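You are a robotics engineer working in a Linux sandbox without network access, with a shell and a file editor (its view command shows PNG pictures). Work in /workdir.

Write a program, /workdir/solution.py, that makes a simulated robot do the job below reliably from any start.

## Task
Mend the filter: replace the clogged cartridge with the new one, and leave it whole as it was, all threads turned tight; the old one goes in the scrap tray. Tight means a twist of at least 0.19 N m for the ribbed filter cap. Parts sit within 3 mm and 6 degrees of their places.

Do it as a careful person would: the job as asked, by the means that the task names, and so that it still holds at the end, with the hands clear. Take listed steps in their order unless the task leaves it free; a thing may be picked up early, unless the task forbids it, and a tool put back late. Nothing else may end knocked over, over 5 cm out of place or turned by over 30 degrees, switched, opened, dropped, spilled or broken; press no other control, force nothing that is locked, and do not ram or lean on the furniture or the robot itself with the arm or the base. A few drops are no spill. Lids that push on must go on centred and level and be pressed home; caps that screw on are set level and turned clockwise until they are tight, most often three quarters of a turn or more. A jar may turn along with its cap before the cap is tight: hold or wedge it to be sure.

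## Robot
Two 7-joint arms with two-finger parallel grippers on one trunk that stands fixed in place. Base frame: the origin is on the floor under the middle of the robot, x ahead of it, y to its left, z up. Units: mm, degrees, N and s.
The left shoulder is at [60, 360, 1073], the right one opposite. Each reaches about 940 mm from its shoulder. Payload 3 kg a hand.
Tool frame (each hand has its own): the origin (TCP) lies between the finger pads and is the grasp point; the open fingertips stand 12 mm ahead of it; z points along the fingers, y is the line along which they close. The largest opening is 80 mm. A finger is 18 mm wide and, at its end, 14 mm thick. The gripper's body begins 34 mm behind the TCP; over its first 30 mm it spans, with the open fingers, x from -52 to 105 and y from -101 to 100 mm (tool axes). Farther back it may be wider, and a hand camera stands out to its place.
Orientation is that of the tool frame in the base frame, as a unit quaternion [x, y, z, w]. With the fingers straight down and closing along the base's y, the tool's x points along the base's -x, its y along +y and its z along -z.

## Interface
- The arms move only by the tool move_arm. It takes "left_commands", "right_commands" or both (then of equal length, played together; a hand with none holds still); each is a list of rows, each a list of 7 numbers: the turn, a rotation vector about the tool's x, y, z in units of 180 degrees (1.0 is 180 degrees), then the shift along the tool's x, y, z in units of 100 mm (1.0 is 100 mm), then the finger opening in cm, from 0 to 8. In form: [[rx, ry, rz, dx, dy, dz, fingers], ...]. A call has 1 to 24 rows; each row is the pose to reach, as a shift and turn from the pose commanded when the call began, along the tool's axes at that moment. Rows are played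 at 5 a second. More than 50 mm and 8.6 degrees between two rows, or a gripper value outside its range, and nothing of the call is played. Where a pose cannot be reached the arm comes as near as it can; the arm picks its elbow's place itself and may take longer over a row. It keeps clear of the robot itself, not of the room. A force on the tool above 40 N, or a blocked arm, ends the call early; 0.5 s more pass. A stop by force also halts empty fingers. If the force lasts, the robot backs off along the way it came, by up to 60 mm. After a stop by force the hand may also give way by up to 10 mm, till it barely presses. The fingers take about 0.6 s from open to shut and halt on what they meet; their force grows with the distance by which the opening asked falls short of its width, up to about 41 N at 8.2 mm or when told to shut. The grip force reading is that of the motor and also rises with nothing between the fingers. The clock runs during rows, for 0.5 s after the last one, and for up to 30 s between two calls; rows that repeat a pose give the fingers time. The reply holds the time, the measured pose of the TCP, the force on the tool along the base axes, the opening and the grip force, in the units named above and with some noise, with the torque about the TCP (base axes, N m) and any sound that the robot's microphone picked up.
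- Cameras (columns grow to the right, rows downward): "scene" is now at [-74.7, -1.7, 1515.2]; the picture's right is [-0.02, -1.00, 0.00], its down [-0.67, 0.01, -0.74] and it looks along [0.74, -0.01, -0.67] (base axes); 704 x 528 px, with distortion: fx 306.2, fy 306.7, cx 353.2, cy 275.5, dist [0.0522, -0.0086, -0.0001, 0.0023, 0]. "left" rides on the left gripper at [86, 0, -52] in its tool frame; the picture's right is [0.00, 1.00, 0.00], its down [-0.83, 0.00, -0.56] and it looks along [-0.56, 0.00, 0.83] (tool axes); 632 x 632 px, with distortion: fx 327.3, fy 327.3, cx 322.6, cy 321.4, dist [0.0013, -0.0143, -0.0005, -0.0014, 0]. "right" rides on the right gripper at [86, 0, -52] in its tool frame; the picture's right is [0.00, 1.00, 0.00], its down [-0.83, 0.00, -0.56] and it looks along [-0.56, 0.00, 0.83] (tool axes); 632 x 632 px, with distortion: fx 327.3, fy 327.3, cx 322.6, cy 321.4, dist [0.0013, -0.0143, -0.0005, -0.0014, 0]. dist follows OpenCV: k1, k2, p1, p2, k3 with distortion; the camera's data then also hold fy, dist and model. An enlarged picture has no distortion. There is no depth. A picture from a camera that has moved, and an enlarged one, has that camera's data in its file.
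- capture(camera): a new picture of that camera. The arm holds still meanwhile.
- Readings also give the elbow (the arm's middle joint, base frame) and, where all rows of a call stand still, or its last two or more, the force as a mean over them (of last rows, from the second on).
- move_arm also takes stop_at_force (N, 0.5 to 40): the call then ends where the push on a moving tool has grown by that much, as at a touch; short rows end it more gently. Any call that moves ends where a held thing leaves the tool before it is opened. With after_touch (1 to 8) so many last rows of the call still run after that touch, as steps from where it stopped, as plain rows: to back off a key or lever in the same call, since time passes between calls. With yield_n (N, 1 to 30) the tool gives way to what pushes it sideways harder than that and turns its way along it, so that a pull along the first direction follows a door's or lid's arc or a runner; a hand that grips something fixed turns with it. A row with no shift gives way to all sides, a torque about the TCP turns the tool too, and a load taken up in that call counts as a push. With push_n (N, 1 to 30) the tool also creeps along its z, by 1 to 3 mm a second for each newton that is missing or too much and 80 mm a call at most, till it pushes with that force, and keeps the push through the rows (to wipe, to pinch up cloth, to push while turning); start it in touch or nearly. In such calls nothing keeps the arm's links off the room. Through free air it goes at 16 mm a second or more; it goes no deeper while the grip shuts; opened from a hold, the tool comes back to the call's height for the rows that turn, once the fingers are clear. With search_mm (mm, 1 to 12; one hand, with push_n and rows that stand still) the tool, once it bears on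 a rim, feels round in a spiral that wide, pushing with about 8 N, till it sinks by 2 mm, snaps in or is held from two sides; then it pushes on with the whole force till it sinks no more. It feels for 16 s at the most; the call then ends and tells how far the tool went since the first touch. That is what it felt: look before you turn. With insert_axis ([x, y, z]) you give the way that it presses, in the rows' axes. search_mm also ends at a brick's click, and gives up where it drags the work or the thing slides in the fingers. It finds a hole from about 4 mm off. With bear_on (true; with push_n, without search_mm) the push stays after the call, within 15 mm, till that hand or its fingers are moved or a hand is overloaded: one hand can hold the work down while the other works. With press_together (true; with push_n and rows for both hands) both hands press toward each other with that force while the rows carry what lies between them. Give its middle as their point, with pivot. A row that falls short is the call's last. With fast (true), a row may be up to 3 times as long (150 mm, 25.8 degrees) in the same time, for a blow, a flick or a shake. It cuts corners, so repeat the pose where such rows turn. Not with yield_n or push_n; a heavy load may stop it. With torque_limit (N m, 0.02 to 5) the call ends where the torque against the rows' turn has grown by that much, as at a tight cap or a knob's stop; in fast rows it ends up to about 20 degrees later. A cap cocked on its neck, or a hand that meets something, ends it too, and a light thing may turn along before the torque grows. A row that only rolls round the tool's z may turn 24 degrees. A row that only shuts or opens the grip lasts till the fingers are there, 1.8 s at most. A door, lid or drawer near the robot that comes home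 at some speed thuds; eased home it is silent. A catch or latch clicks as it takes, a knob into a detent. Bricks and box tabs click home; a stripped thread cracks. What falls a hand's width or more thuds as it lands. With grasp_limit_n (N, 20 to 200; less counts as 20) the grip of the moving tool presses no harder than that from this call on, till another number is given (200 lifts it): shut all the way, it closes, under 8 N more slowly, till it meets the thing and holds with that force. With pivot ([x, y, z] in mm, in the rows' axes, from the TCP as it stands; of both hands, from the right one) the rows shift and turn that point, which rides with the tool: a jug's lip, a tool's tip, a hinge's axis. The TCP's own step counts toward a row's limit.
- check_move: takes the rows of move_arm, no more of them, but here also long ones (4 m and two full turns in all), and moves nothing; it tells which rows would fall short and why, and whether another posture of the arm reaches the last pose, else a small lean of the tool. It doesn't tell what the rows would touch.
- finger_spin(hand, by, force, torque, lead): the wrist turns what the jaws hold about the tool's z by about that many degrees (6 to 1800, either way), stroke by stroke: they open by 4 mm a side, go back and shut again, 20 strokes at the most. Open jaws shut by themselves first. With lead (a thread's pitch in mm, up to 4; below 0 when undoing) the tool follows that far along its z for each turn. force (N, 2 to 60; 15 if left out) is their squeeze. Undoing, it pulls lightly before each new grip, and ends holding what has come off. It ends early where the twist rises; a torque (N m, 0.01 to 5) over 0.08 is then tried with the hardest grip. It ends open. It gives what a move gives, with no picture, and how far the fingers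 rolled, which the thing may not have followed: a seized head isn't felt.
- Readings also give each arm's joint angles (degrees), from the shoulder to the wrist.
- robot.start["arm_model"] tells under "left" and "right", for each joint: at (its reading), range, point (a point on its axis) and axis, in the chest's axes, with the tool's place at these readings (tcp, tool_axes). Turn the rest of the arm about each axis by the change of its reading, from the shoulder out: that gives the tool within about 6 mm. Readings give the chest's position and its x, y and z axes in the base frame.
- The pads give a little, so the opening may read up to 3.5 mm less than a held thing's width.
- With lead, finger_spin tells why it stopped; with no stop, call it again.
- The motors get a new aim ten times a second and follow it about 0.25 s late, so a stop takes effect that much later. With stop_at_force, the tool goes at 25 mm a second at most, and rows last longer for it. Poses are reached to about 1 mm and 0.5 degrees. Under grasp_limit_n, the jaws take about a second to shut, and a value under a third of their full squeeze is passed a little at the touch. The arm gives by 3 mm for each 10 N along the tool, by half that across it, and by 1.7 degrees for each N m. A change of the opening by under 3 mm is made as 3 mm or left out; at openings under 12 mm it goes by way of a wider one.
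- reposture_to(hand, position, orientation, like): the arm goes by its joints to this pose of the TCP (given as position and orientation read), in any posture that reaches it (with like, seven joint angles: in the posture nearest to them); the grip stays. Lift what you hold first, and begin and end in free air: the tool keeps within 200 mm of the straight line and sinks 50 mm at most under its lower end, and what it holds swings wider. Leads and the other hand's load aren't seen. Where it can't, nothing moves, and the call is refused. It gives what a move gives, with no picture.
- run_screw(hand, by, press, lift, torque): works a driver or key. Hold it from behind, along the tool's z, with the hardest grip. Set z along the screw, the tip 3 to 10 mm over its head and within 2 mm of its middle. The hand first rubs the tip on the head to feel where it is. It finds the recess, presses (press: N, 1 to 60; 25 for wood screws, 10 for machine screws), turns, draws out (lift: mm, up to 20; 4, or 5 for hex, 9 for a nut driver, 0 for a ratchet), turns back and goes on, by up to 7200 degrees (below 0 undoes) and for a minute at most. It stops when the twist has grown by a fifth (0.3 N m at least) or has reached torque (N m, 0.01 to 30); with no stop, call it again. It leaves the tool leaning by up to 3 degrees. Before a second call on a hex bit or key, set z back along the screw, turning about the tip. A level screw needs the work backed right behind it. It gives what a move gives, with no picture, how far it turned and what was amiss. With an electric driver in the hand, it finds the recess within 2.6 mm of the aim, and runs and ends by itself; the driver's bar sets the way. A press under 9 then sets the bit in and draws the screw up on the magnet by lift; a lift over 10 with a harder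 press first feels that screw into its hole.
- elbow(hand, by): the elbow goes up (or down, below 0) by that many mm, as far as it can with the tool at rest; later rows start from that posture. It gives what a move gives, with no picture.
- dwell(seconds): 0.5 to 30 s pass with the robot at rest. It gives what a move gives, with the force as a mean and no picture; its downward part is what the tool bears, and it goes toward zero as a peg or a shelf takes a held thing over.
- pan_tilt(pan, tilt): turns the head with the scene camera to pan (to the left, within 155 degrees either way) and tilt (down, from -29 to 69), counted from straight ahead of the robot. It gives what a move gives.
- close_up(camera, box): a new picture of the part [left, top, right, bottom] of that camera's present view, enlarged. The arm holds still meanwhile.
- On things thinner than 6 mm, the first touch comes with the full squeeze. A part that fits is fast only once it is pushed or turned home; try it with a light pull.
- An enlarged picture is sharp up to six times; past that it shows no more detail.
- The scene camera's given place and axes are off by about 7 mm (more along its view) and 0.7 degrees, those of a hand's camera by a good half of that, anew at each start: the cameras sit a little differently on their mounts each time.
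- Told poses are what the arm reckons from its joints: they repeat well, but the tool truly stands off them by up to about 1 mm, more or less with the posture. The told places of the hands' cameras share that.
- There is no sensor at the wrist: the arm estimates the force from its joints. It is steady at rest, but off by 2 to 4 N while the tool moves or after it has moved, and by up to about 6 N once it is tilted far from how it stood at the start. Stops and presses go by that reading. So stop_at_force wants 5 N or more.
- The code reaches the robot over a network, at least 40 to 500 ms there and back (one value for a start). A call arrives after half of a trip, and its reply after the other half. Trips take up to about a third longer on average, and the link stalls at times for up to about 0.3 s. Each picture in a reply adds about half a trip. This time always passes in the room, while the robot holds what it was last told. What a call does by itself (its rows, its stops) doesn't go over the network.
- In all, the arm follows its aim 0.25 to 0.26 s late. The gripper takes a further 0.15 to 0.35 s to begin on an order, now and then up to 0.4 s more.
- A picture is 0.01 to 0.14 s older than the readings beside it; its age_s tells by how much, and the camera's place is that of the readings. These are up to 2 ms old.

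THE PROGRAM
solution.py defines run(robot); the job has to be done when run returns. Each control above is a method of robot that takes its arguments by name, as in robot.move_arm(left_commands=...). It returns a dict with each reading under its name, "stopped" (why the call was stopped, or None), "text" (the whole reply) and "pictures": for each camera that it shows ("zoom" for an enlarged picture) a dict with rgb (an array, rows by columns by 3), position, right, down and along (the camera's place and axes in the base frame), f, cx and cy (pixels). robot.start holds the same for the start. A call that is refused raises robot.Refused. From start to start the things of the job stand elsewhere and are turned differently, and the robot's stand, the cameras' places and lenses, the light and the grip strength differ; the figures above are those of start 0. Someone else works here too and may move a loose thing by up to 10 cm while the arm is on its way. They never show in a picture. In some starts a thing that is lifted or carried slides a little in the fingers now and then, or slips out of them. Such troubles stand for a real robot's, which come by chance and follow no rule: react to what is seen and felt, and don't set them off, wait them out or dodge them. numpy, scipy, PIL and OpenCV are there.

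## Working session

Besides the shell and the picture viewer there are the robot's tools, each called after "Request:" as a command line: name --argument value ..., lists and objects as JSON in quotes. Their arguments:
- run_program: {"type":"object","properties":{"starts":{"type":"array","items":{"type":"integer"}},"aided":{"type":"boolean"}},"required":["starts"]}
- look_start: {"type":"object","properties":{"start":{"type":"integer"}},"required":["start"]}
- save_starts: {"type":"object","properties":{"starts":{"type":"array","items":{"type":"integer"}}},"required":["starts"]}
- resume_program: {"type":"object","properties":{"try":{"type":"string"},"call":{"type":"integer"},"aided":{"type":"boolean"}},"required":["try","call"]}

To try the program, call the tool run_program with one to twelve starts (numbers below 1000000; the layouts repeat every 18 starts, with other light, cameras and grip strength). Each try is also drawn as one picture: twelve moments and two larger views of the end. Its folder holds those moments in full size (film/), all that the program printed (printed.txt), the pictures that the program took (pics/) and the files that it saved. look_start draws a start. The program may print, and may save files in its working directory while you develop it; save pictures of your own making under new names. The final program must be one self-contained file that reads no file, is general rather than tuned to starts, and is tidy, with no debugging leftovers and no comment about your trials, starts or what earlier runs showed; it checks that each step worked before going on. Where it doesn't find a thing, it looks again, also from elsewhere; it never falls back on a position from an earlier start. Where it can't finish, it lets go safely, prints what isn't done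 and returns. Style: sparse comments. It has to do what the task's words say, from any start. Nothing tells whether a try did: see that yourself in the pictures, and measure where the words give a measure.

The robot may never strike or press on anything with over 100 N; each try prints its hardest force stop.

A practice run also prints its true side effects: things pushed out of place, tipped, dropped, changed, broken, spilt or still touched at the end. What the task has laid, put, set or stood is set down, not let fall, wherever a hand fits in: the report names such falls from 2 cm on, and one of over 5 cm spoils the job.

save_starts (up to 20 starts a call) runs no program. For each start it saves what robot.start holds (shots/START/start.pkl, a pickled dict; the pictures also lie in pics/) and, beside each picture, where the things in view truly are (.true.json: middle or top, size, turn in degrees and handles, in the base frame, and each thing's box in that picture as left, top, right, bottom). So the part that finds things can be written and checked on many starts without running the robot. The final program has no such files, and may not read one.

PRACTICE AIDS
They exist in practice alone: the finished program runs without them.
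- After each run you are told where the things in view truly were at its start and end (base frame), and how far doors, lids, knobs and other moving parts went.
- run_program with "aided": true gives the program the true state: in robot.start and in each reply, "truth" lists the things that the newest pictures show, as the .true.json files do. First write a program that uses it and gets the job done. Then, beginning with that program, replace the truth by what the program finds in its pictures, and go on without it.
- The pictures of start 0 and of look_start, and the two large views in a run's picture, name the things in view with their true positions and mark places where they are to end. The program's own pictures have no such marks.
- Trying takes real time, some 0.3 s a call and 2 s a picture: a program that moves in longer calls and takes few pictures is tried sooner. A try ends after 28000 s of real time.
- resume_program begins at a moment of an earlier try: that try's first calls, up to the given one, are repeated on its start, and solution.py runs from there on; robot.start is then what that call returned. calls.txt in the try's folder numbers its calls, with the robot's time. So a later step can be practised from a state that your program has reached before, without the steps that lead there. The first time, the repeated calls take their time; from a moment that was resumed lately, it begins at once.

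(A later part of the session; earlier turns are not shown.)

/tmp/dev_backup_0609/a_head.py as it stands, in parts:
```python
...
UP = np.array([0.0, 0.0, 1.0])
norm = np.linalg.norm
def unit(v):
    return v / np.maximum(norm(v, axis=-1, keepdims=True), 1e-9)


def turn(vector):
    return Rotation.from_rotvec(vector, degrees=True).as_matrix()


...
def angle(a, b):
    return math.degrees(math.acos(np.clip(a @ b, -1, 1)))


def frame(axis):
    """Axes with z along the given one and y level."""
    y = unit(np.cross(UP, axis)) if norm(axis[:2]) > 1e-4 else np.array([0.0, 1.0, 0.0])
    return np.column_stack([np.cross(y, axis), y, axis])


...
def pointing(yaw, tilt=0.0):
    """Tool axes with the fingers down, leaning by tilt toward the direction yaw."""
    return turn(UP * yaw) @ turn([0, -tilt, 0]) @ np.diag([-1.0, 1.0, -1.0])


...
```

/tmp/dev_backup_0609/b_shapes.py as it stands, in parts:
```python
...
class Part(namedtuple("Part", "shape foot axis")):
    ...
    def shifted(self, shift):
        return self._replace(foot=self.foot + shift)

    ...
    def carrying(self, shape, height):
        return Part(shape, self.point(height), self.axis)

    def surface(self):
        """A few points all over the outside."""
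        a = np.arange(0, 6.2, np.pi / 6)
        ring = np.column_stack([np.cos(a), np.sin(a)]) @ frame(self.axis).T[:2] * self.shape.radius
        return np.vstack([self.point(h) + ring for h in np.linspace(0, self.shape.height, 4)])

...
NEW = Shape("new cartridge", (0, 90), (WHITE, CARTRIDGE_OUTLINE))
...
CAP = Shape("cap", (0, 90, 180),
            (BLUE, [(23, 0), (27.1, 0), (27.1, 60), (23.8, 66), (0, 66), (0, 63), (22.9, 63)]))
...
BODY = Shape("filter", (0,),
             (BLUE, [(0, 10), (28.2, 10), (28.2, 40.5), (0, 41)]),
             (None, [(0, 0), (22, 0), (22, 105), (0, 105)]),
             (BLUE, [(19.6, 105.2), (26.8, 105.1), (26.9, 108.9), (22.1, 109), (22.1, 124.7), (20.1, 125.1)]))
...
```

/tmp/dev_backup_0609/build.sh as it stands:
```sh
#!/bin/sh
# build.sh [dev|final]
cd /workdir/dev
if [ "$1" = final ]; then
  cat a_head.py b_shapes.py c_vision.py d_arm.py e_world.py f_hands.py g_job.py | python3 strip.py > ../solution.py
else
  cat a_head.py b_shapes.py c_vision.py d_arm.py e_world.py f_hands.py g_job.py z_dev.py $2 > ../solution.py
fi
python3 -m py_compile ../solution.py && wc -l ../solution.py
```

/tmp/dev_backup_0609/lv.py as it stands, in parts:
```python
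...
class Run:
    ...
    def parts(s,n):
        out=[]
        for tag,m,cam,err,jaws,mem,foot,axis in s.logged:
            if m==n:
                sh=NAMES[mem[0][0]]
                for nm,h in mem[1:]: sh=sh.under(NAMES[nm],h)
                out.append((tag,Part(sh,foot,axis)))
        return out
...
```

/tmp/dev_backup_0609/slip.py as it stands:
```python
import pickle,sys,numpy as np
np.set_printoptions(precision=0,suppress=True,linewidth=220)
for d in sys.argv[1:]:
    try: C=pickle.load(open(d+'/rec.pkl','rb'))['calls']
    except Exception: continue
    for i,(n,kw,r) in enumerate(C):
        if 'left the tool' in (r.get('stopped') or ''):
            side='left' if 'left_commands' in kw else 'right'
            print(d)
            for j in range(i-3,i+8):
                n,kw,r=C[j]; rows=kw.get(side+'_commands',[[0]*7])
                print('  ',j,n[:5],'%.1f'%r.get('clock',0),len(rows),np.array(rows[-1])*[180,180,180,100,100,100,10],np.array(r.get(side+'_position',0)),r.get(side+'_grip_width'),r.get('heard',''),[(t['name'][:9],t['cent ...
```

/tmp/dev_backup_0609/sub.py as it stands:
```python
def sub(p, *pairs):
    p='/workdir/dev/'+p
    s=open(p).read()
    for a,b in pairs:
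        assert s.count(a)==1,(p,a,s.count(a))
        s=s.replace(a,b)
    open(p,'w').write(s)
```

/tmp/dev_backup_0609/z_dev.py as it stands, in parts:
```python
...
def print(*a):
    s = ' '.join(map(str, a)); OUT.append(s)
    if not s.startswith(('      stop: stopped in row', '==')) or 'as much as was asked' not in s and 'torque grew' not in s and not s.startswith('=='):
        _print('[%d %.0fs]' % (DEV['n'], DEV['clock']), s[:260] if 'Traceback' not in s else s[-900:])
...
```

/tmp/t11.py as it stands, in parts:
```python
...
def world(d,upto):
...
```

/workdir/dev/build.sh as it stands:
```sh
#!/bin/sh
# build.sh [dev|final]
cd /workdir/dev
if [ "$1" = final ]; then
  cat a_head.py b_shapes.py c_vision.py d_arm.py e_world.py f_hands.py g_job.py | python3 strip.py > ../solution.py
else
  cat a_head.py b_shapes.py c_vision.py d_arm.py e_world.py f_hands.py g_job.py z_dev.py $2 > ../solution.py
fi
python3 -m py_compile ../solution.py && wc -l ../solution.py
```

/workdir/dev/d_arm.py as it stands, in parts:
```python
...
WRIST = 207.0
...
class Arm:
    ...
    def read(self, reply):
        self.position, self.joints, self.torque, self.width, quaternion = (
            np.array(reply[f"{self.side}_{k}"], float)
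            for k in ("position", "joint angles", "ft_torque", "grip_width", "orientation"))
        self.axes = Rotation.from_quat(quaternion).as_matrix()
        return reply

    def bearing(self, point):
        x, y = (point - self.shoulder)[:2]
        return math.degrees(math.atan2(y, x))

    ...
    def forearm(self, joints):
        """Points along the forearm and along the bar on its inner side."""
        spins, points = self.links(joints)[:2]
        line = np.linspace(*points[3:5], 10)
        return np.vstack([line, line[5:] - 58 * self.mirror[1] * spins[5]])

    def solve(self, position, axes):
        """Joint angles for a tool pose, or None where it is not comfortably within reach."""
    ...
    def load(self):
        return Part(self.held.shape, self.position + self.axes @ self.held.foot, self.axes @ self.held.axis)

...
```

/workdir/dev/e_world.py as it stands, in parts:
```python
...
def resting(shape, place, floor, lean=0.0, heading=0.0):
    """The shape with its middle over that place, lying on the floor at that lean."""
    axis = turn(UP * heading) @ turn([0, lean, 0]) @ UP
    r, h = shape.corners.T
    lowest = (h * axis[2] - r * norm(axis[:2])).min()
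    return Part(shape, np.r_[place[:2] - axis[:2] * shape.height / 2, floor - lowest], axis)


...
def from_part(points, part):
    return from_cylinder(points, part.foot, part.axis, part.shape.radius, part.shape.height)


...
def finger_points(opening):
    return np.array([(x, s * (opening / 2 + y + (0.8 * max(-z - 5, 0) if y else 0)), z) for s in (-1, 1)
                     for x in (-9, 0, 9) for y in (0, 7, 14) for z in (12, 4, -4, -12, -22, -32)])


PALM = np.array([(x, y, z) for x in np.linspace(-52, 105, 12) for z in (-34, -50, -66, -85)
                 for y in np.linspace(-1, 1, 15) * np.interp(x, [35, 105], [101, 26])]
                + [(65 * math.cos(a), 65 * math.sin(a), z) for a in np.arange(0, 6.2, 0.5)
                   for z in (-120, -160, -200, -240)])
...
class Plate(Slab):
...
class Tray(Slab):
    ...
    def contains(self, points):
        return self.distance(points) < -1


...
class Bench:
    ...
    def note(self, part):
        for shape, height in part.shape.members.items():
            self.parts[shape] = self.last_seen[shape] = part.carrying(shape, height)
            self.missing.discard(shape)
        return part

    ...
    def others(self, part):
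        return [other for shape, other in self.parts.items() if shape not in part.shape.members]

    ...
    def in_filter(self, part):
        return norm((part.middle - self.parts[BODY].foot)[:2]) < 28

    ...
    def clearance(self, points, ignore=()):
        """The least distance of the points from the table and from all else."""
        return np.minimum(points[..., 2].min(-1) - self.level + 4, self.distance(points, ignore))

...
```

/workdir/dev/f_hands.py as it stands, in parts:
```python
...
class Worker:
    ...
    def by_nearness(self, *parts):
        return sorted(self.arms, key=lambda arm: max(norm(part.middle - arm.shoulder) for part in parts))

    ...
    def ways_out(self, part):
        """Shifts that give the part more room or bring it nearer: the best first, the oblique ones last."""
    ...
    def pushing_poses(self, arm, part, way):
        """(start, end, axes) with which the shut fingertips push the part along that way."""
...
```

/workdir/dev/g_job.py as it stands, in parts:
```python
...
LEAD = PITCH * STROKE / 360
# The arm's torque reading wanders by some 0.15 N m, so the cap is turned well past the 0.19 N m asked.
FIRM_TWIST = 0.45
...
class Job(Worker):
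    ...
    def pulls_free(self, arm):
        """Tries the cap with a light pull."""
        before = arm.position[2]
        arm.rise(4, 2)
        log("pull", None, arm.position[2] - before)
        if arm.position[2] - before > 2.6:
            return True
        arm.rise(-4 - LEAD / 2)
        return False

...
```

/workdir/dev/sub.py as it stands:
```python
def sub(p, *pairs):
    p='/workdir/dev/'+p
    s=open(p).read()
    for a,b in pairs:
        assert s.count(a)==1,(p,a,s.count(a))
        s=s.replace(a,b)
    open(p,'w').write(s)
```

View /workdir/runs/041_start406/film.png

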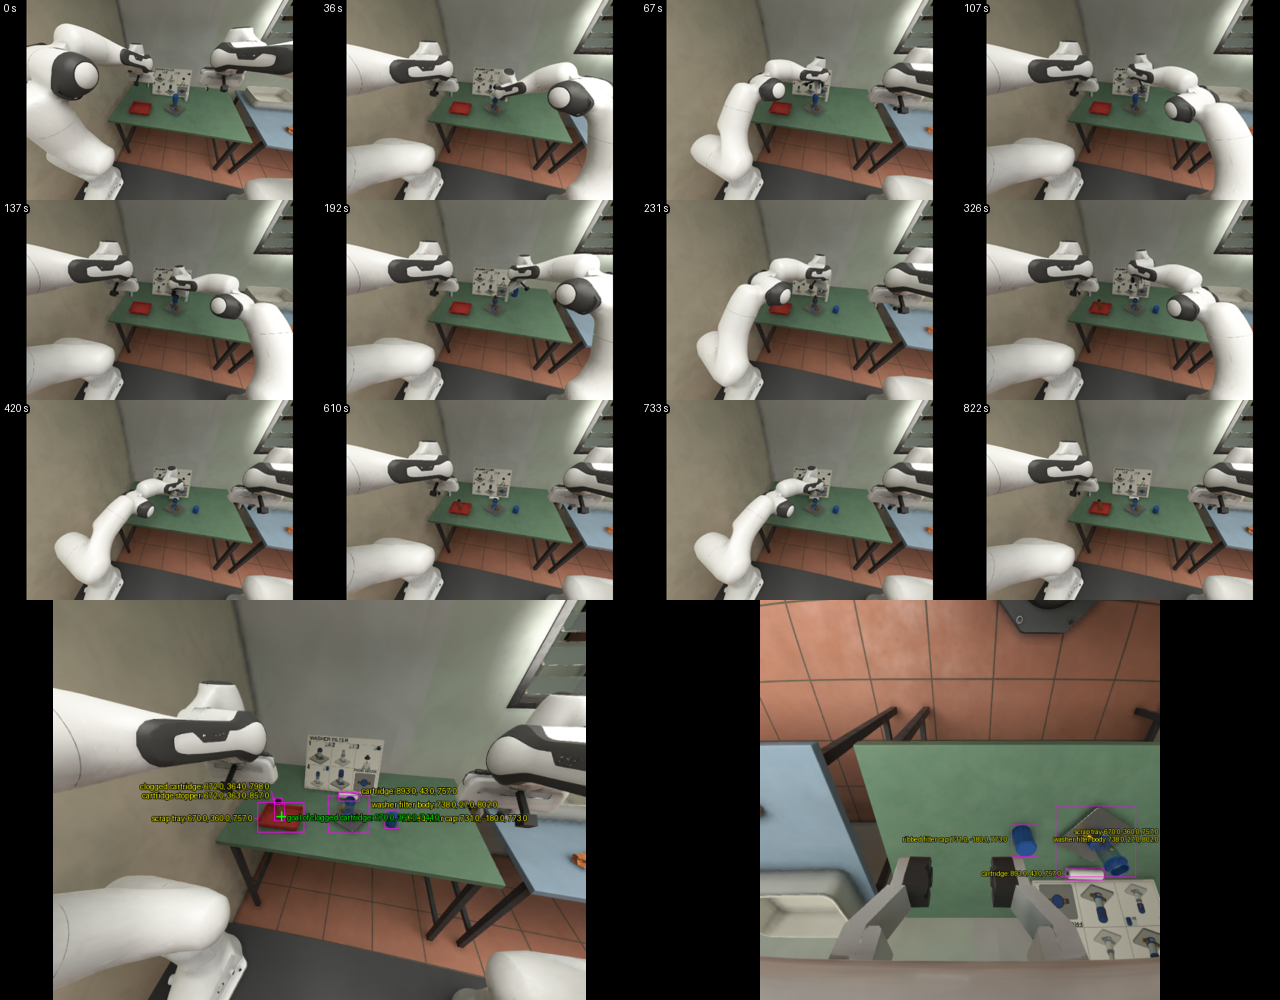

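```bash
cd /workdir; python3 dev/slip.py runs/018_start30 runs/022_start208 runs/025_start2 runs/027_start21 runs/028_start100 runs/028_start20 runs/029_start21 runs/033_start2 runs/016_start6 runs/018_start26 runs/021_start208 runs/022_start108 2>&1 | cut -c1-230 | awk '/^runs/{print; n=0; next} {n++; if(n<=6) print}'; cat dev/x_exp.py dev/x_e1.py dev/x_modes.py
```

```text
runs/018_start30
   132 move_ 340.6 2 [0. 0. 0. 0. 0. 0. 0.] [ 515. -397.  838.] 33.7  [] 
   133 move_ 343.7 10 [  0.   0.   0.  -0.  -0. -12.   0.] [ 514. -397.  850.] 33.7  [] 
   134 move_ 345.5 4 [  0.   0.   0.  -0.  -0. -18.   0.] [ 515. -397.  868.] 33.7  [('cartridge', [514.0, -398.0, 824.0], 0), ('ribbed fi', [670.0, -330.0, 773.0], 0)] 
   135 move_ 347.5 7 [   0.    0.    0.   -0.   -0. -120.    0.] [ 515. -398.  976.] 23.8  [('cartridge', [494.0, -385.0, 796.0], 25), ('ribbed fi', [670.0, -330.0, 773.0], 0)] stopped in row 5 (
   136 move_ 349.4 2 [ 0.  0.  0.  0.  0.  0. 39.] [ 514. -398.  976.] 38.9  [('cartridge', [488.0, -323.0, 757.0], 90), ('ribbed fi', [670.0, -330.0, 773.0], 0)] 
   137 move_ 351.4 4 [ 0.  0.  0. -0.  0. -5. 39.] [ 515. -398.  981.] 38.9  [('cartridge', [488.0, -323.0, 757.0], 90), ('ribbed fi', [670.0, -330.0, 773.0], 0)] 
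runs/022_start208
   100 move_ 220.6 13 [-0.  0. -0. -0.  0. 45. 55.] [738.  26. 882.] 55.0  [] 
   101 move_ 222.0 2 [0. 0. 0. 0. 0. 0. 0.] [738.  27. 882.] 33.3  [] 
   102 move_ 224.6 10 [  0.   0.   0.   0.  -0. -12.   0.] [738.  27. 894.] 33.3  [('cartridge', [886.0, -87.0, 794.0], 0), ('ribbed fi', [700.0, -150.0, 773.0], 0)] 
   103 move_ 226.0 11 [   0.    0.    0.    0.   -0. -103.    0.] [738.  27. 951.] 0.0  [('cartridge', [886.0, -87.0, 794.0], 0), ('ribbed fi', [700.0, -150.0, 773.0], 0)] stopped in row 5 (
   104 move_ 227.4 2 [ 0.  0.  0.  0.  0.  0. 30.] [738.  27. 951.] 30.0  [('cartridge', [886.0, -87.0, 794.0], 0), ('ribbed fi', [700.0, -150.0, 773.0], 0)] 
   105 move_ 228.8 4 [ 0.  0.  0. -0. -0. -9. 30.] [738.  27. 960.] 30.0  [('cartridge', [886.0, -87.0, 794.0], 0), ('ribbed fi', [700.0, -150.0, 773.0], 0)] 
runs/022_start208
   157 move_ 340.1 2 [0. 0. 0. 0. 0. 0. 0.] [885. -86. 840.] 33.5  [] 
   158 move_ 342.7 10 [  0.   0.   0.  -4.  -0. -11.   0.] [886. -87. 852.] 33.5  [] 
   159 move_ 344.1 4 [  0.   0.   0.  -6.   0. -17.   0.] [886. -86. 870.] 33.5  [('cartridge', [886.0, -86.0, 824.0], 0), ('ribbed fi', [700.0, -150.0, 773.0], 0)] 
   160 move_ 346.1 11 [   0.    0.    0.  -38.   -0. -103.    0.] [886. -86. 952.] 0.0  [('cartridge', [917.0, -177.0, 759.0], 92), ('ribbed fi', [700.0, -150.0, 773.0], 0)] stopped in row 7 (
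   161 move_ 347.5 2 [ 0.  0.  0.  0.  0.  0. 30.] [886. -86. 952.] 30.0  [('cartridge', [917.0, -177.0, 757.0], 90), ('ribbed fi', [700.0, -150.0, 773.0], 0)] 
   162 move_ 348.9 4 [ 0.  0.  0. -3. -0. -8. 30.] [886. -86. 960.] 30.0  [('cartridge', [917.0, -177.0, 757.0], 90), ('ribbed fi', [700.0, -150.0, 773.0], 0)] 
runs/025_start2
   46 move_ 117.8 2 [0. 0. 0. 0. 0. 0. 0.] [ 772. -208.  841.] 32.6  [] 
   47 move_ 120.7 10 [ 0.  0.  0. -9. -0. -8.  0.] [ 772. -208.  853.] 32.6  [] 
   48 move_ 122.4 4 [  0.   0.   0. -14.  -0. -12.   0.] [ 772. -208.  870.] 32.6  [('cartridge', [772.0, -208.0, 824.0], 0), ('ribbed fi', [676.0, -34.0, 882.0], 0)] 
   49 move_ 124.2 11 [  0.   0.   0. -84.  -0. -71.   0.] [ 771. -208.  920.] 0.0  [('cartridge', [706.0, -242.0, 758.0], 90), ('ribbed fi', [676.0, -34.0, 882.0], 0)] stopped in row 5 (
   50 move_ 126.1 2 [ 0.  0.  0.  0.  0.  0. 30.] [ 771. -208.  919.] 30.1  [('cartridge', [708.0, -241.0, 757.0], 90), ('ribbed fi', [676.0, -34.0, 882.0], 0)] 
   51 move_ 128.1 6 [ -0.   0.   0. -32.  -0. -27.  30.] [ 772. -208.  961.] 30.1  [('cartridge', [708.0, -241.0, 757.0], 90), ('ribbed fi', [676.0, -34.0, 882.0], 0)] 
runs/027_start21
   97 move_ 191.1 4 [  0.   0.   0. -14.  -0. -12.   0.] [ 670. -390.  870.] 33.2  [] 
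   98 check 0.0 23 [ 10.  60. 116. -19.  11.   3.   0.] 0 None  [] 
   99 move_ 197.0 24 [ -2.  46.  96. -15.   9.   3.   0.] [ 678. -378.  880.] 33.2  [('cartridge', [668.0, -333.0, 875.0], 83), ('ribbed fi', [759.0, -148.0, 882.0], 0)] 
   100 move_ 199.0 8 [ 9.  5. 25.  3.  3.  0.  0.] [ 680. -376.  883.] 0.0 thud [('cartridge', [691.0, -316.0, 757.0], 90), ('ribbed fi', [759.0, -148.0, 882.0], 0)] stopped in row 7 (
   101 move_ 200.8 2 [ 0.  0.  0.  0.  0.  0. 30.] [ 680. -375.  882.] 30.0  [('cartridge', [694.0, -315.0, 757.0], 90), ('ribbed fi', [759.0, -148.0, 882.0], 0)] 
   102 move_ 203.4 9 [ -0.  -0.   0.  50.  -0. -60.  30.] [ 680. -375.  961.] 30.0  [('cartridge', [694.0, -315.0, 757.0], 90), ('ribbed fi', [759.0, -148.0, 882.0], 0)] 
runs/028_start100
   75 move_ 145.8 4 [ 0.  0.  0. -2. -1.  5.  0.] [ 767. -165.  777.] 32.7  [] 
   76 move_ 147.9 6 [ 0.  0.  0. -4. -0. 12.  0.] [ 766. -165.  764.] 32.7  [] 
   77 move_ 150.8 14 [ 0.  0.  0. -5. -0. 13.  0.] [ 765. -165.  757.] 32.7  [('cartridge', [720.0, -161.0, 757.0], 90), ('ribbed fi', [738.0, 26.0, 882.0], 0)] 
   78 move_ 154.1 18 [   0.    0.    0.   64.    2. -180.    0.] [ 765. -165.  910.] 0.0  [('cartridge', [600.0, -164.0, 757.0], 90), ('ribbed fi', [738.0, 26.0, 882.0], 0)] stopped in row 13 
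   79 move_ 155.7 2 [ 0.  0.  0.  0.  0.  0. 30.] [ 765. -165.  911.] 30.0  [('cartridge', [598.0, -176.0, 757.0], 90), ('ribbed fi', [738.0, 26.0, 882.0], 0)] 
   80 move_ 157.9 6 [  0.   0.   0.  16.   0. -46.  30.] [ 764. -165.  959.] 30.0  [('cartridge', [598.0, -176.0, 757.0], 90), ('ribbed fi', [738.0, 26.0, 882.0], 0)] 
runs/028_start20
   100 move_ 172.7 10 [ 0.  0.  0. -9.  0. -8.  0.] [ 640. -211.  853.] 32.4  [] 
   101 move_ 174.1 4 [  0.   0.   0. -14.   0. -12.   0.] [ 640. -211.  871.] 32.4  [] 
   102 check 0.0 23 [ 12.  45. 138.   4. 180. -22.   0.] 0 None  [('cartridge', [641.0, -211.0, 824.0], 0), ('ribbed fi', [676.0, -34.0, 882.0], 0)] 
   103 move_ 176.0 11 [  0.   0.   0. -84.   0. -71.   0.] [ 639. -212.  931.] 0.0  [('cartridge', [586.0, -277.0, 760.0], 90), ('ribbed fi', [676.0, -34.0, 882.0], 0)] stopped in row 5 (
   104 move_ 177.4 2 [ 0.  0.  0.  0.  0.  0. 30.] [ 639. -212.  931.] 30.0  [('cartridge', [586.0, -278.0, 757.0], 90), ('ribbed fi', [676.0, -34.0, 882.0], 0)] 
   105 move_ 179.1 5 [  0.   0.   0. -23.   0. -19.  30.] [ 640. -212.  961.] 30.0  [('cartridge', [586.0, -278.0, 757.0], 90), ('ribbed fi', [676.0, -34.0, 882.0], 0)] 
runs/028_start20
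   133 move_ 232.2 10 [  6.  -8. -37. -32. -35.  -2.   0.] [ 638. -211.  980.] 32.4  [] 
   134 move_ 233.9 5 [-0. -0. -0. 11. -0.  9.  0.] [ 638. -211.  966.] 32.4  [] 
   135 captu 0.0 1 [0 0 0 0 0 0 0] 0 None  [('cartridge', [640.0, -210.0, 920.0], 180), ('ribbed fi', [676.0, -34.0, 882.0], 0)] 
   136 move_ 236.0 11 [-0.  0. -0. 78.  0. 64.  0.] [ 639. -211.  894.] 4.2 thud [('cartridge', [640.0, -211.0, 794.0], 180), ('ribbed fi', [676.0, -34.0, 882.0], 0)] stopped in row 7 (
   137 move_ 237.4 2 [ 0.  0.  0.  0.  0.  0. 30.] [ 639. -211.  894.] 30.0  [] 
   138 move_ 239.7 8 [  0.   0.   0. -51.  -0. -43.  30.] [ 639. -211.  961.] 30.0  [] 
runs/029_start21
   67 check 0.0 23 [ 12.  49. 132.  30. -55. -56.   0.] 0 None  [] 
   68 move_ 129.0 11 [  0.   0.   0. -84.   0. -71.   0.] [ 719. -303.  980.] 33.2  [] 
   69 move_ 134.7 24 [ -3.  34. 101.  29. -41. -35.   0.] [ 705. -363.  979.] 33.2  [('cartridge', [689.0, -320.0, 973.0], 81), ('ribbed fi', [759.0, -148.0, 882.0], 0)] 
   70 move_ 136.9 10 [  9.   4.  35. -11. -11. -13.   0.] [ 701. -383.  979.] 0.0 thud [('cartridge', [729.0, -339.0, 757.0], 90), ('ribbed fi', [759.0, -148.0, 882.0], 0)] stopped in row 8 (
   71 move_ 138.6 2 [ 0.  0.  0.  0.  0.  0. 30.] [ 701. -383.  979.] 30.0  [('cartridge', [755.0, -334.0, 757.0], 90), ('ribbed fi', [759.0, -148.0, 882.0], 0)] 
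   72 move_ 140.2 4 [ 0.  0.  0.  3.  0. -4. 30.] [ 701. -382.  984.] 30.0  [('cartridge', [755.0, -334.0, 757.0], 90), ('ribbed fi', [759.0, -148.0, 882.0], 0)] 
runs/029_start21
   90 check 0.0 23 [ -6.  -0.   7.  67. -63. -70.   0.] 0 None  [] 
   91 move_ 178.9 12 [ -6.  -0.   7.  67. -63. -70.   0.] [ 700. -383.  882.] 32.9  [] 
   92 captu 0.0 1 [0 0 0 0 0 0 0] 0 None  [('cartridge', [700.0, -338.0, 882.0], 90), ('ribbed fi', [759.0, -148.0, 882.0], 0)] 
   93 move_ 182.6 10 [ -0.   1.   0. -64.  -0.  76.   0.] [ 700. -384.  788.] 0.0  [('cartridge', [694.0, -331.0, 757.0], 90), ('ribbed fi', [759.0, -148.0, 882.0], 0)] stopped in row 10 
   94 move_ 184.6 2 [ 0.  0.  0.  0.  0.  0. 30.] [ 700. -384.  788.] 30.0  [('cartridge', [684.0, -333.0, 756.0], 90), ('ribbed fi', [759.0, -148.0, 882.0], 0)] 
   95 move_ 188.4 15 [   0.    0.    0.   98.    0. -114.   30.] [ 700. -383.  934.] 30.0  [('cartridge', [684.0, -333.0, 756.0], 90), ('ribbed fi', [759.0, -148.0, 882.0], 0)] 
runs/033_start2
   66 move_ 127.8 10 [ 0.  0.  0. -9. -0. -8.  0.] [ 773. -207.  853.] 33.3  [] 
   67 move_ 129.5 4 [  0.   0.   0. -14.  -0. -12.   0.] [ 771. -207.  871.] 33.3  [] 
   68 check 0.0 23 [ 12.  47. 135.  53.  -6. -79.   0.] 0 None  [] 
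   69 move_ 132.2 11 [  0.   0.   0. -84.  -0. -71.   0.] [ 772. -208.  950.] 0.0  [] stopped in row 7 (
   70 move_ 134.0 2 [ 0.  0.  0.  0.  0.  0. 30.] [ 772. -208.  950.] 30.1  [] 
   71 move_ 135.8 4 [ 0.  0.  0. -8. -0. -7. 30.] [ 772. -208.  960.] 30.1  [] 
runs/033_start2
   90 check 0.0 23 [-150.   -0.  179.   12.   91. -112.    0.] 0 None  [] 
   91 move_ 178.1 18 [   0.    0.    0.  122.    0. -146.    0.] [ 804. -232.  978.] 33.0  [] 
   92 move_ 183.9 24 [-11. -32. 101. -20.  38. -17.   0.] [ 761. -248.  978.] 33.0  [] 
   93 move_ 186.7 24 [-29.  18. 101.  39.  19. -17.   0.] [ 742. -254.  978.] 0.0 thud, thud [] stopped in row 10 
   94 move_ 188.4 2 [ 0.  0.  0.  0.  0.  0. 30.] [ 742. -254.  978.] 30.1  [] 
   95 move_ 190.1 4 [ 0.  0.  0. -1.  1. -5. 30.] [ 742. -255.  983.] 30.1  [] 
runs/033_start2
   111 move_ 219.2 4 [  0.   0.   0.   0.   0. -18.   0.] [ 842. -215.  788.] 32.0  [] 
   112 check 0.0 23 [  0.  -0. -66. 118.  86. -93.   0.] 0 None  [] 
   113 move_ 223.0 11 [   0.    0.    0.    1.    0. -110.    0.] [ 842. -215.  898.] 32.0  [] 
   114 move_ 225.2 16 [  0.  -0. -66. 117.  86.   1.   0.] [ 770. -199.  898.] 0.0 thud [] stopped in row 8 (
   115 move_ 226.8 2 [ 0.  0.  0.  0.  0.  0. 30.] [ 770. -199.  899.] 30.1  [] 
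   116 move_ 229.2 7 [  0.   0.   0.  -0.  -0. -62.  30.] [ 770. -199.  960.] 30.1  [] 
runs/016_start6
   66 move_ 154.8 10 [  -0.   -0. -150.   -0.   -0.   -1.    0.] [713. -41. 908.] 54.3  [] 
   67 move_ 156.5 5 [-0. -0.  0. -0. -0. -4.  0.] [713. -41. 912.] 54.3  [] 
   68 move_ 158.4 6 [ -0.  -0.   0.  -0.  -0. -12.   0.] [713. -41. 924.] 54.3  [('cartridge', [652.0, -262.0, 794.0], 0), ('ribbed fi', [713.0, -41.0, 909.0], 0)] 
   69 move_ 160.0 6 [ -0.  -0.   0.  -0.   0. -50.   0.] [714. -41. 974.] 38.6  [('cartridge', [652.0, -262.0, 794.0], 0), ('ribbed fi', [713.0, -42.0, 882.0], 0)] stopped in row 6 (
   70 move_ 161.7 2 [ 0.  0.  0.  0.  0.  0. 54.] [714. -41. 974.] 54.1  [('cartridge', [652.0, -262.0, 794.0], 0), ('ribbed fi', [713.0, -42.0, 882.0], 0)] 
   71 move_ 163.2 4 [-0. -0.  0.  0.  0. -5. 54.] [713. -42. 979.] 54.1  [('cartridge', [652.0, -262.0, 794.0], 0), ('ribbed fi', [713.0, -42.0, 882.0], 0)] 
runs/018_start26
   75 move_ 185.0 10 [  -0.   -0. -150.   -0.   -0.   -1.    0.] [657. -13. 908.] 53.8  [] 
   76 move_ 187.4 5 [ 0.  0.  0. -0.  0. -4.  0.] [656. -13. 912.] 53.8  [] 
   77 move_ 190.2 10 [  0.   0.   0.  -0.   0. -12.   0.] [656. -12. 924.] 53.8  [('cartridge', [680.0, -210.0, 794.0], 0), ('ribbed fi', [657.0, -13.0, 908.0], 0)] 
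   78 move_ 192.2 7 [  0.   0.   0.   0.   0. -50.   0.] [656. -12. 974.] 43.9  [('cartridge', [680.0, -210.0, 794.0], 0), ('ribbed fi', [657.0, -13.0, 891.0], 0)] stopped in row 7 (
   79 move_ 193.9 2 [ 0.  0.  0.  0.  0.  0. 59.] [656. -12. 974.] 58.7  [('cartridge', [680.0, -210.0, 794.0], 0), ('ribbed fi', [657.0, -13.0, 891.0], 0)] 
   80 move_ 195.5 4 [-0.  0.  0.  0.  0. -5. 59.] [656. -12. 979.] 58.7  [('cartridge', [680.0, -210.0, 794.0], 0), ('ribbed fi', [657.0, -13.0, 891.0], 0)] 
runs/021_start208
   75 move_ 166.9 10 [  -0.   -0. -150.   -0.   -0.   -1.    0.] [738.  27. 907.] 54.0  [] 
   76 move_ 168.5 5 [ 0.  0.  0. -0.  0. -4.  0.] [739.  27. 911.] 54.0  [] 
   77 move_ 171.1 10 [  0.   0.   0.  -0.   0. -12.   0.] [739.  26. 924.] 54.0  [('cartridge', [886.0, -87.0, 794.0], 0), ('ribbed fi', [739.0, 26.0, 908.0], 0)] 
   78 move_ 173.1 8 [  0.   0.   0.  -0.  -0. -68.   0.] [738.  27. 992.] 44.0  [('cartridge', [886.0, -87.0, 794.0], 0), ('ribbed fi', [731.0, 10.0, 905.0], 39)] stopped in row 8 (
   79 move_ 174.9 2 [ 0.  0.  0.  0.  0.  0. 59.] [738.  27. 992.] 58.7  [('cartridge', [886.0, -87.0, 794.0], 0), ('ribbed fi', [731.0, 10.0, 905.0], 39)] 
   80 move_ 176.3 4 [ 0.  0.  0. -0. -0. -5. 59.] [738.  27. 997.] 58.7  [('cartridge', [886.0, -87.0, 794.0], 0), ('ribbed fi', [731.0, 10.0, 905.0], 39)] 
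runs/022_start108
   78 move_ 176.8 5 [ 0.  0.  0.  0. -0. -4.  0.] [ 741. -124.  912.] 52.4  [] 
   79 move_ 179.5 10 [  0.   0.   0.   0.  -0. -12.   0.] [ 740. -124.  924.] 52.4  [] 
   80 move_ 181.7 8 [  0.   0.   0.   0.  -0. -68.   0.] [ 740. -124.  992.] 52.4  [('cartridge', [674.0, -344.0, 794.0], 0), ('ribbed fi', [740.0, -124.0, 976.0], 0)] 
   81 move_ 184.0 17 [  0.   0. -19. 138. 119.   7.   0.] [ 767. -218.  989.] 15.0 thud [('cartridge', [674.0, -344.0, 794.0], 0), ('ribbed fi', [738.0, -274.0, 768.0], 88)] stopped in row 8 (
   82 move_ 185.5 2 [ 0.  0.  0.  0.  0.  0. 30.] [ 767. -218.  988.] 29.9  [('cartridge', [674.0, -344.0, 794.0], 0), ('ribbed fi', [814.0, -387.0, 767.0], 90)] 
   83 move_ 187.0 4 [ 0.  0.  0. -0. -0. -5. 30.] [ 767. -218.  994.] 29.9  [('cartridge', [674.0, -344.0, 794.0], 0), ('ribbed fi', [847.0, -440.0, 767.0], 90)] 

def run(robot):
    arm = Arm(robot, 'left'); arm.opening = 55.0
    start = arm.aim[0].copy(); ax = arm.aim[1].copy()
    print('start', start)
    for dz in (0, 0, -1, -2, -3, -4, -5, -6, -7):
        arm.move(start + UP * dz, ax, step=3)
        z = arm.position[2]
        arm.jaws(0, grasp_limit_n=200); w0 = arm.width
        if w0 < 36:
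            arm.move(start + UP * (dz + 7), step=2, stop_at_force=10); w1 = arm.width
            arm.look()
            arm.move(start + UP * dz, step=2, stop_at_force=6)
        else: w1 = None
        print(dz, z, w0, w1)
        arm.jaws(55)
    arm.move(start, ax); arm.jaws(39)
    print(arm.rise(-10, 1.5, stop_at_force=6), arm.position)
    arm.jaws(55); arm.rise(50)


def _run(robot):
    arm = Arm(robot, 'right'); arm.opening = 0.
    def show(t, r): print(t, r['right_joint angles'], r['right_elbow'], r['right_position'], r['right_orientation'], r['clock'])
    show('now', robot.start)
    q = arm.solve(arm.position, arm.axes); print('nominal', q if q is None else (q.round(), arm.links(q)[1][3].round()))
    if abs(arm.joints[4]) < 100:
        for by in (30, 300):
            show('elbow', arm.read(robot.elbow(hand='right', by=by)))
        arm.aim = arm.position, arm.axes
        arm.rise(-60); show('down', robot.dwell(seconds=0.5))
    else:
        for name, p, axes, like in (('inplace', arm.position, arm.axes, q), ('upright', arm.position, pointing(arm.bearing(arm.position)), 0), ('upright-any', arm.position, pointing(arm.bearing(arm.position)), None), ('rest', np.array([660, -340, 1120.]), pointing(0), 0)):
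            kw = {}
            if like is not None: kw['like'] = (arm.solve(p, axes) if like is 0 else like).tolist()
            try: show(name, robot.reposture_to(hand='right', position=p.tolist(), orientation=Rotation.from_matrix(axes).as_quat().tolist(), **kw)); break
            except robot.Refused as e: print(name, kw, e)
MODES=['far','far','near']
```

```bash
cd /workdir; python3 - <<'E'
import pickle,json,numpy as np
np.set_printoptions(precision=2,suppress=True)
s=pickle.load(open('shots/10/start.pkl','rb'))
for side in ('left','right'):
    m=s['arm_model'][side]
    for k,v in m.items(): print(side,k,np.array(v).round(2).tolist())
import glob
for f in glob.glob('shots/10/pics/*scene*.true.json'):
    for t in json.load(open(f)) if isinstance(json.load(open(f)),list) else [json.load(open(f))]: print(t)
E
for i in $(seq 0 17); do python3 - $i <<'E'
import json,glob,sys,numpy as np
T={}
for f in glob.glob('/workdir/shots/%s/pics/*.true.json'%sys.argv[1]):
    j=json.load(open(f)); j=j if isinstance(j,list) else j.get('things',[])
    for t in j:
        if 'centre' in t: T[t['name']]=t
print(sys.argv[1],{k[:9]:(np.int32(v['centre'][:2]).tolist()) for k,v in T.items() if k in('cartridge','washer filter body','filter leaflet','scrap tray')}, T.get('filter leaflet',{}).get('yaw'))
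E
done
```

```text
left at [8.39, -22.55, 8.55, 134.9, 3.55, 67.53, 14.99]
left range [[-164.0, 164.0], [-99.0, 99.0], [-164.0, 164.0], [6.0, 174.0], [-164.0, 164.0], [-33.0, 179.0], [-209.0, 119.0]]
left point [[60.0, 360.0, 0.0], [60.0, 360.0, 0.0], [-59.9, 377.7, 291.8], [12.9, 354.6, 323.1], [384.8, 250.1, 252.0], [384.8, 250.1, 252.0], [469.7, 227.4, 144.9]]
left axis [[0.0, 0.0, -1.0], [0.15, 0.99, 0.0], [0.38, -0.06, -0.92], [0.28, 0.96, 0.06], [-0.89, 0.24, 0.38], [0.26, 0.97, -0.0], [0.0, -0.0, 1.0]]
0 {'washer fi': [741, -124], 'cartridge': [674, -344], 'scrap tra': [670, 260]} None
1 {'washer fi': [578, -100], 'cartridge': [604, -290], 'scrap tra': [620, 260]} None
2 {'washer fi': [676, -34], 'cartridge': [772, -208], 'scrap tra': [720, 210]} None
3 {'washer fi': [759, -148], 'cartridge': [719, -304], 'scrap tra': [720, 260]} None
4 {'washer fi': [751, 17], 'cartridge': [592, -7], 'scrap tra': [720, 310]} None
5 {'washer fi': [643, -162], 'cartridge': [483, -85], 'scrap tra': [570, 210]} None
6 {'washer fi': [713, -41], 'cartridge': [652, -262], 'scrap tra': [720, 210]} None
7 {'washer fi': [560, -1], 'cartridge': [658, -366], 'scrap tra': [570, 310]} None
8 {'washer fi': [657, -13], 'cartridge': [680, -210], 'scrap tra': [620, 210]} None
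9 {'washer fi': [807, -108], 'cartridge': [664, -138], 'scrap tra': [770, 360]} None
10 {'washer fi': [738, 26], 'cartridge': [886, -87], 'scrap tra': [670, 360]} None
11 {'washer fi': [725, -40], 'cartridge': [622, -254], 'scrap tra': [670, 260]} None
12 {'washer fi': [689, -165], 'cartridge': [515, -397], 'scrap tra': [620, 210], 'filter le': [928, -9]} -90.0
13 {'washer fi': [686, 8], 'cartridge': [647, -194], 'scrap tra': [620, 310]} None
14 {'washer fi': [655, 52], 'cartridge': [605, -134], 'scrap tra': [670, 310]} None
15 {'washer fi': [638, -130], 'cartridge': [505, -172], 'scrap tra': [620, 210]} None
16 {'washer fi': [790, -137], 'cartridge': [633, -98], 'scrap tra': [720, 210]} None
17 {'washer fi': [711, 54], 'cartridge': [665, -172], 'scrap tra': [720, 360]} NoneTraceback (most recent call last):
  File "<stdin>", line 6, in <module>
numpy._core._exceptions._UFuncOutputCastingError: Cannot cast ufunc 'multiply' output from dtype('float64') to dtype('bool') with casting rule 'same_kind'
```

View /workdir/runs/041_start406/film/05_192s.png

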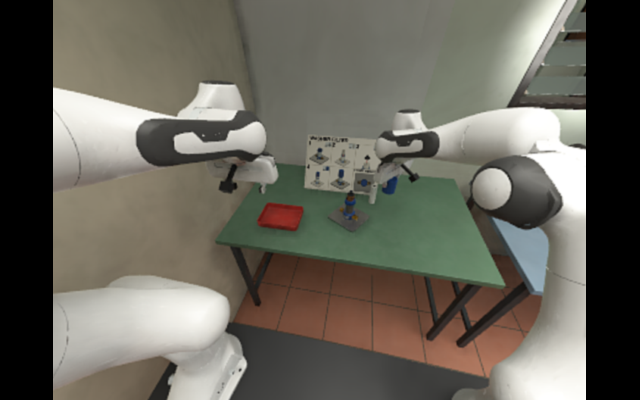

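```bash
cd /workdir; cat > /tmp/t29.py <<'E'
exec(open('/tmp/t11.py').read().split("if __name__")[0])
r,w,b=world('/workdir/runs/040_start28',609)
b.note(resting(CAP,np.array([731.,-180]),b.level))
b.plate=Plate(b.parts[BODY].foot,turn(UP*-122))
case=int(sys.argv[1])
part=[b.parts[NEW],resting(NEW,np.array([893.,43]),b.level,90,87),resting(NEW,np.array([917.,-177]),b.level,90,60)][case]
b.note(part); bench=b; fingers=finger_points(0); top=part.surface()[:,2].max()
rng=np.random.default_rng(0); t0=time.time()
across=frame(part.axis)[:,1]
for a in range(0,360,45):
  way=turn(UP*a)@across*50
  if way[0]>20: continue
  for arm in w.arms:
    why=Counter(); good=[]
    for _ in range(5000):
            tilt,yaw,roll,depth,side=rng.uniform(15,65),rng.uniform(-80,80),rng.uniform(0,360),rng.uniform(.25,.8),rng.uniform(-45,45)*(a%180==0)
            axes = pointing(arm.bearing(part.middle) + yaw, tilt) @ turn(UP * roll)
            height = top - depth * (top - bench.level) - (fingers @ axes[2]).min()
            line = np.r_[(part.middle+side*part.axis - 12 * axes[:, 2])[:2], height] - np.arange(110, 0, -2)[:, None] * unit(way)
            if norm(line[-10]-WRIST*axes[:,2]-arm.shoulder)>870 or height+(PALM@axes[2]).min()<bench.level+2: why['pre']+=1; continue
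            touches = line[part.contains(line[:, None] + fingers @ axes.T).any(1)]
            if not(len(touches) and from_part(touches[0] + PALM @ axes.T, part).min() > 2): why['touch']+=1; continue
            start, end = touches[0] - 6 * unit(way), touches[0] + way
            path = np.vstack([start + UP * 40, np.linspace(start, end, 6)])[:, None]
            f=bench.clearance(path + fingers @ axes.T, part.shape.members).min(); p=bench.clearance(path + PALM @ axes.T, part.shape.members).min()
            if not f > -4: why['fing']+=1; continue
            if not p > 0: why['palm']+=1; continue
            if any(arm.solve(q,axes) is None for q in (start,start+UP*60,end)): why['solve']+=1; continue
            fo=min(b.clearance(arm.forearm(arm.solve(q,axes))) for q in (start,end))
            why['ok']+=1; good.append(np.round([min(p,fo-76),f,p,fo,tilt,yaw,roll,depth*10,side]).astype(int).tolist())
    print(way.round(),arm.side,dict(why),sorted(good)[::-1][:4],flush=True)
E
(python3 /tmp/t29.py 0 > /tmp/o0.txt &  python3 /tmp/t29.py 1 > /tmp/o1.txt; wait); cat /tmp/o0.txt; echo; cat /tmp/o1.txt
```

```text
[-49. -10.   0.] right {'pre': 4021, 'fing': 98, 'palm': 720, 'touch': 147, 'solve': 14} []
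[-49. -10.   0.] left {'pre': 4167, 'palm': 694, 'touch': 112, 'fing': 17, 'solve': 10} []
[-28. -42.   0.] right {'pre': 3934, 'palm': 763, 'touch': 225, 'solve': 78} []
[-28. -42.   0.] left {'pre': 3854, 'touch': 14, 'palm': 1068, 'solve': 63, 'fing': 1} []
[ 10. -49.   0.] right {'pre': 3610, 'palm': 1013, 'solve': 160, 'touch': 217} []
[ 10. -49.   0.] left {'pre': 3486, 'palm': 1278, 'solve': 235, 'touch': 1} []
[-10.  49.   0.] right {'pre': 3389, 'palm': 1128, 'touch': 115, 'solve': 368} []
[-10.  49.   0.] left {'pre': 4002, 'touch': 360, 'palm': 461, 'solve': 177} []
[-42.  28.   0.] right {'touch': 96, 'palm': 850, 'pre': 3775, 'fing': 259, 'solve': 20} []
[-42.  28.   0.] left {'pre': 4254, 'palm': 396, 'touch': 301, 'fing': 33, 'solve': 16} []

[-50.   3.   0.] right {'pre': 4235, 'touch': 117, 'palm': 646, 'fing': 2} []
[-50.   3.   0.] left {'touch': 190, 'pre': 3545, 'palm': 1253, 'solve': 11, 'fing': 1} []
[-37. -33.   0.] right {'pre': 4320, 'palm': 406, 'touch': 260, 'solve': 14} []
[-37. -33.   0.] left {'pre': 3306, 'touch': 140, 'palm': 1530, 'solve': 22, 'fing': 2} []
[ -3. -50.   0.] right {'pre': 4100, 'palm': 517, 'touch': 282, 'solve': 101} []
[ -3. -50.   0.] left {'pre': 3005, 'palm': 1403, 'solve': 426, 'touch': 145, 'ok': 21} [[-7, 24, 10, 69, 34, -14, 129, 4, 0], [-8, 26, 9, 68, 34, -17, 116, 3, 0], [-11, 25, 9, 65, 39, -3, 148, 4, 0], [-12, 23, 9, 64, 35, -10, 139, 4, 0]]
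[ 3. 50.  0.] right {'pre': 3542, 'palm': 1199, 'solve': 250, 'touch': 9} []
[ 3. 50.  0.] left {'touch': 411, 'pre': 3165, 'palm': 1204, 'solve': 220} []
[-33.  37.   0.] right {'palm': 954, 'pre': 3989, 'solve': 38, 'touch': 19} []
[-33.  37.   0.] left {'pre': 3500, 'palm': 1125, 'touch': 318, 'solve': 57} []
```

```bash
cd /workdir; cat > /tmp/t30.py <<'E'
exec(open('/tmp/t11.py').read().split("if __name__")[0])
r,job,b=world('/workdir/runs/040_start28',609)
b.note(resting(CAP,np.array([731.,-180]),b.level))
b.plate=Plate(b.parts[BODY].foot,turn(UP*-122))
goal=b.parts[BODY].carrying(NEW,43); keep=dict(b.parts); shape=NEW
cases=[(917,-177,108),(900,-140,100),(925,-200,120),(880,-30,100),(860,-20,112),(840,-100,20),(905,-150,80),(935,-230,110)]
for x,y,h in cases[int(sys.argv[1])::2]:
    part=resting(NEW,np.array([x,y],float),b.level,90,h); s='%s:'%((x,y,h),); t0=time.time(); done=set()
    for _ in range(6):
        b.note(part)
        plan=job.plan(part,[goal],True)
        if plan: s+=' DIRECT'; break
        plan=next(filter(None,map(job.stopover,[part]+[o for o in b.others(part) if o.shape not in done and not b.in_filter(o) and norm((o.middle-part.middle)[:2])<150])),None)
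        if plan and plan.part.shape is not shape:
            s+=' move %s'%plan.part.shape.name; b.note(plan.goal); done.add(plan.part.shape); continue
        if not plan:
            p=next(((way,arm,x) for way,arm in itertools.product(job.ways_out(part),job.by_nearness(part)) for x in job.pushing_poses(arm,part,way)),None)
            if not p: s+=' NONE(%d ways)'%len(list(job.ways_out(part))); break
            s+=' push %s %s tilt %d h %d'%(np.int32(p[0][:2]),p[1].side[0],angle(-p[2][2][:,2],UP),p[2][0][2]-741); part=part.shifted(p[0]); continue
        s+=' via %d'%(plan.goal.lean)
        g=plan.goal; l=min(shape.leans,key=lambda l:abs(l-g.lean)); part=resting(shape,g.middle,741,l,math.degrees(math.atan2(g.axis[1],g.axis[0])))
    b.parts=dict(keep); print(s,'%.0fs'%(time.time()-t0),flush=True)
E
(python3 /tmp/t30.py 0 > /tmp/o0.txt &  python3 /tmp/t30.py 1 > /tmp/o1.txt; wait); cat /tmp/o0.txt /tmp/o1.txt
```

```text
(917, -177, 108): push [-47 -15] r tilt 34 h 41 move cap push [-123  -40] r tilt 24 h 21 DIRECT 11s
(925, -200, 120): push [-43 -24] r tilt 34 h 41 push [-112  -64] r tilt 25 h 33 DIRECT 22s
(860, -20, 112): NONE(3 ways) 40s
(905, -150, 80): push [-49   8] r tilt 34 h 33 move cap DIRECT 22s
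(900, -140, 100): push [-49  -8] r tilt 34 h 33 move cap push [  22 -128] r tilt 15 h 38 push [-49  -8] r tilt 15 h 37 DIRECT 10s
(880, -30, 100): NONE(6 ways) 86s
(840, -100, 20): via 89 DIRECT 1s
(935, -230, 110): push [ 17 -46] r tilt 34 h 38 NONE(6 ways) 114s
```

```bash
cd /workdir/dev; python3 - <<'E'
exec(open('sub.py').read())
sub('g_job.py',("# The arm's torque reading wanders by some 0.15 N m, so the cap is turned well past the 0.19 N m asked.","# The arm only estimates the torque, so the cap is turned well past the 0.19 N m asked."),
("""            return True
        except (Trouble, self.robot.Refused) as trouble:
""","""            return True
        except Exception as trouble:
"""))
E
./build.sh final; cd ..; python3 - <<'E'
import ast,re
src=open('solution.py').read(); t=ast.parse(src)
for f in ast.walk(t):
    if isinstance(f,ast.FunctionDef):
        st={n.id for n in ast.walk(f) if isinstance(n,ast.Name) and isinstance(n.ctx,ast.Store)}|{a.arg for a in f.args.args}
        ld={n.id for n in ast.walk(f) if isinstance(n,ast.Name) and isinstance(n.ctx,ast.Load)}
        u=st-ld-{'_','self'}
        if u: print('unused',f.name,u)
        if len(re.findall(r'\b%s\b'%f.name,src))<2: print('uncalled',f.name)
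for n in t.body:
    if isinstance(n,ast.Assign):
        for x in ast.walk(n.targets[0]):
            if isinstance(x,ast.Name) and len(re.findall(r'\b%s\b'%x.id,src))<2: print('const',x.id)
print(max(map(len,src.split('\n'))), 'open(' in src)
E
cp solution.py dev/final_v3.txt
```

```text
1640 ../solution.py
uncalled run
120 False
```

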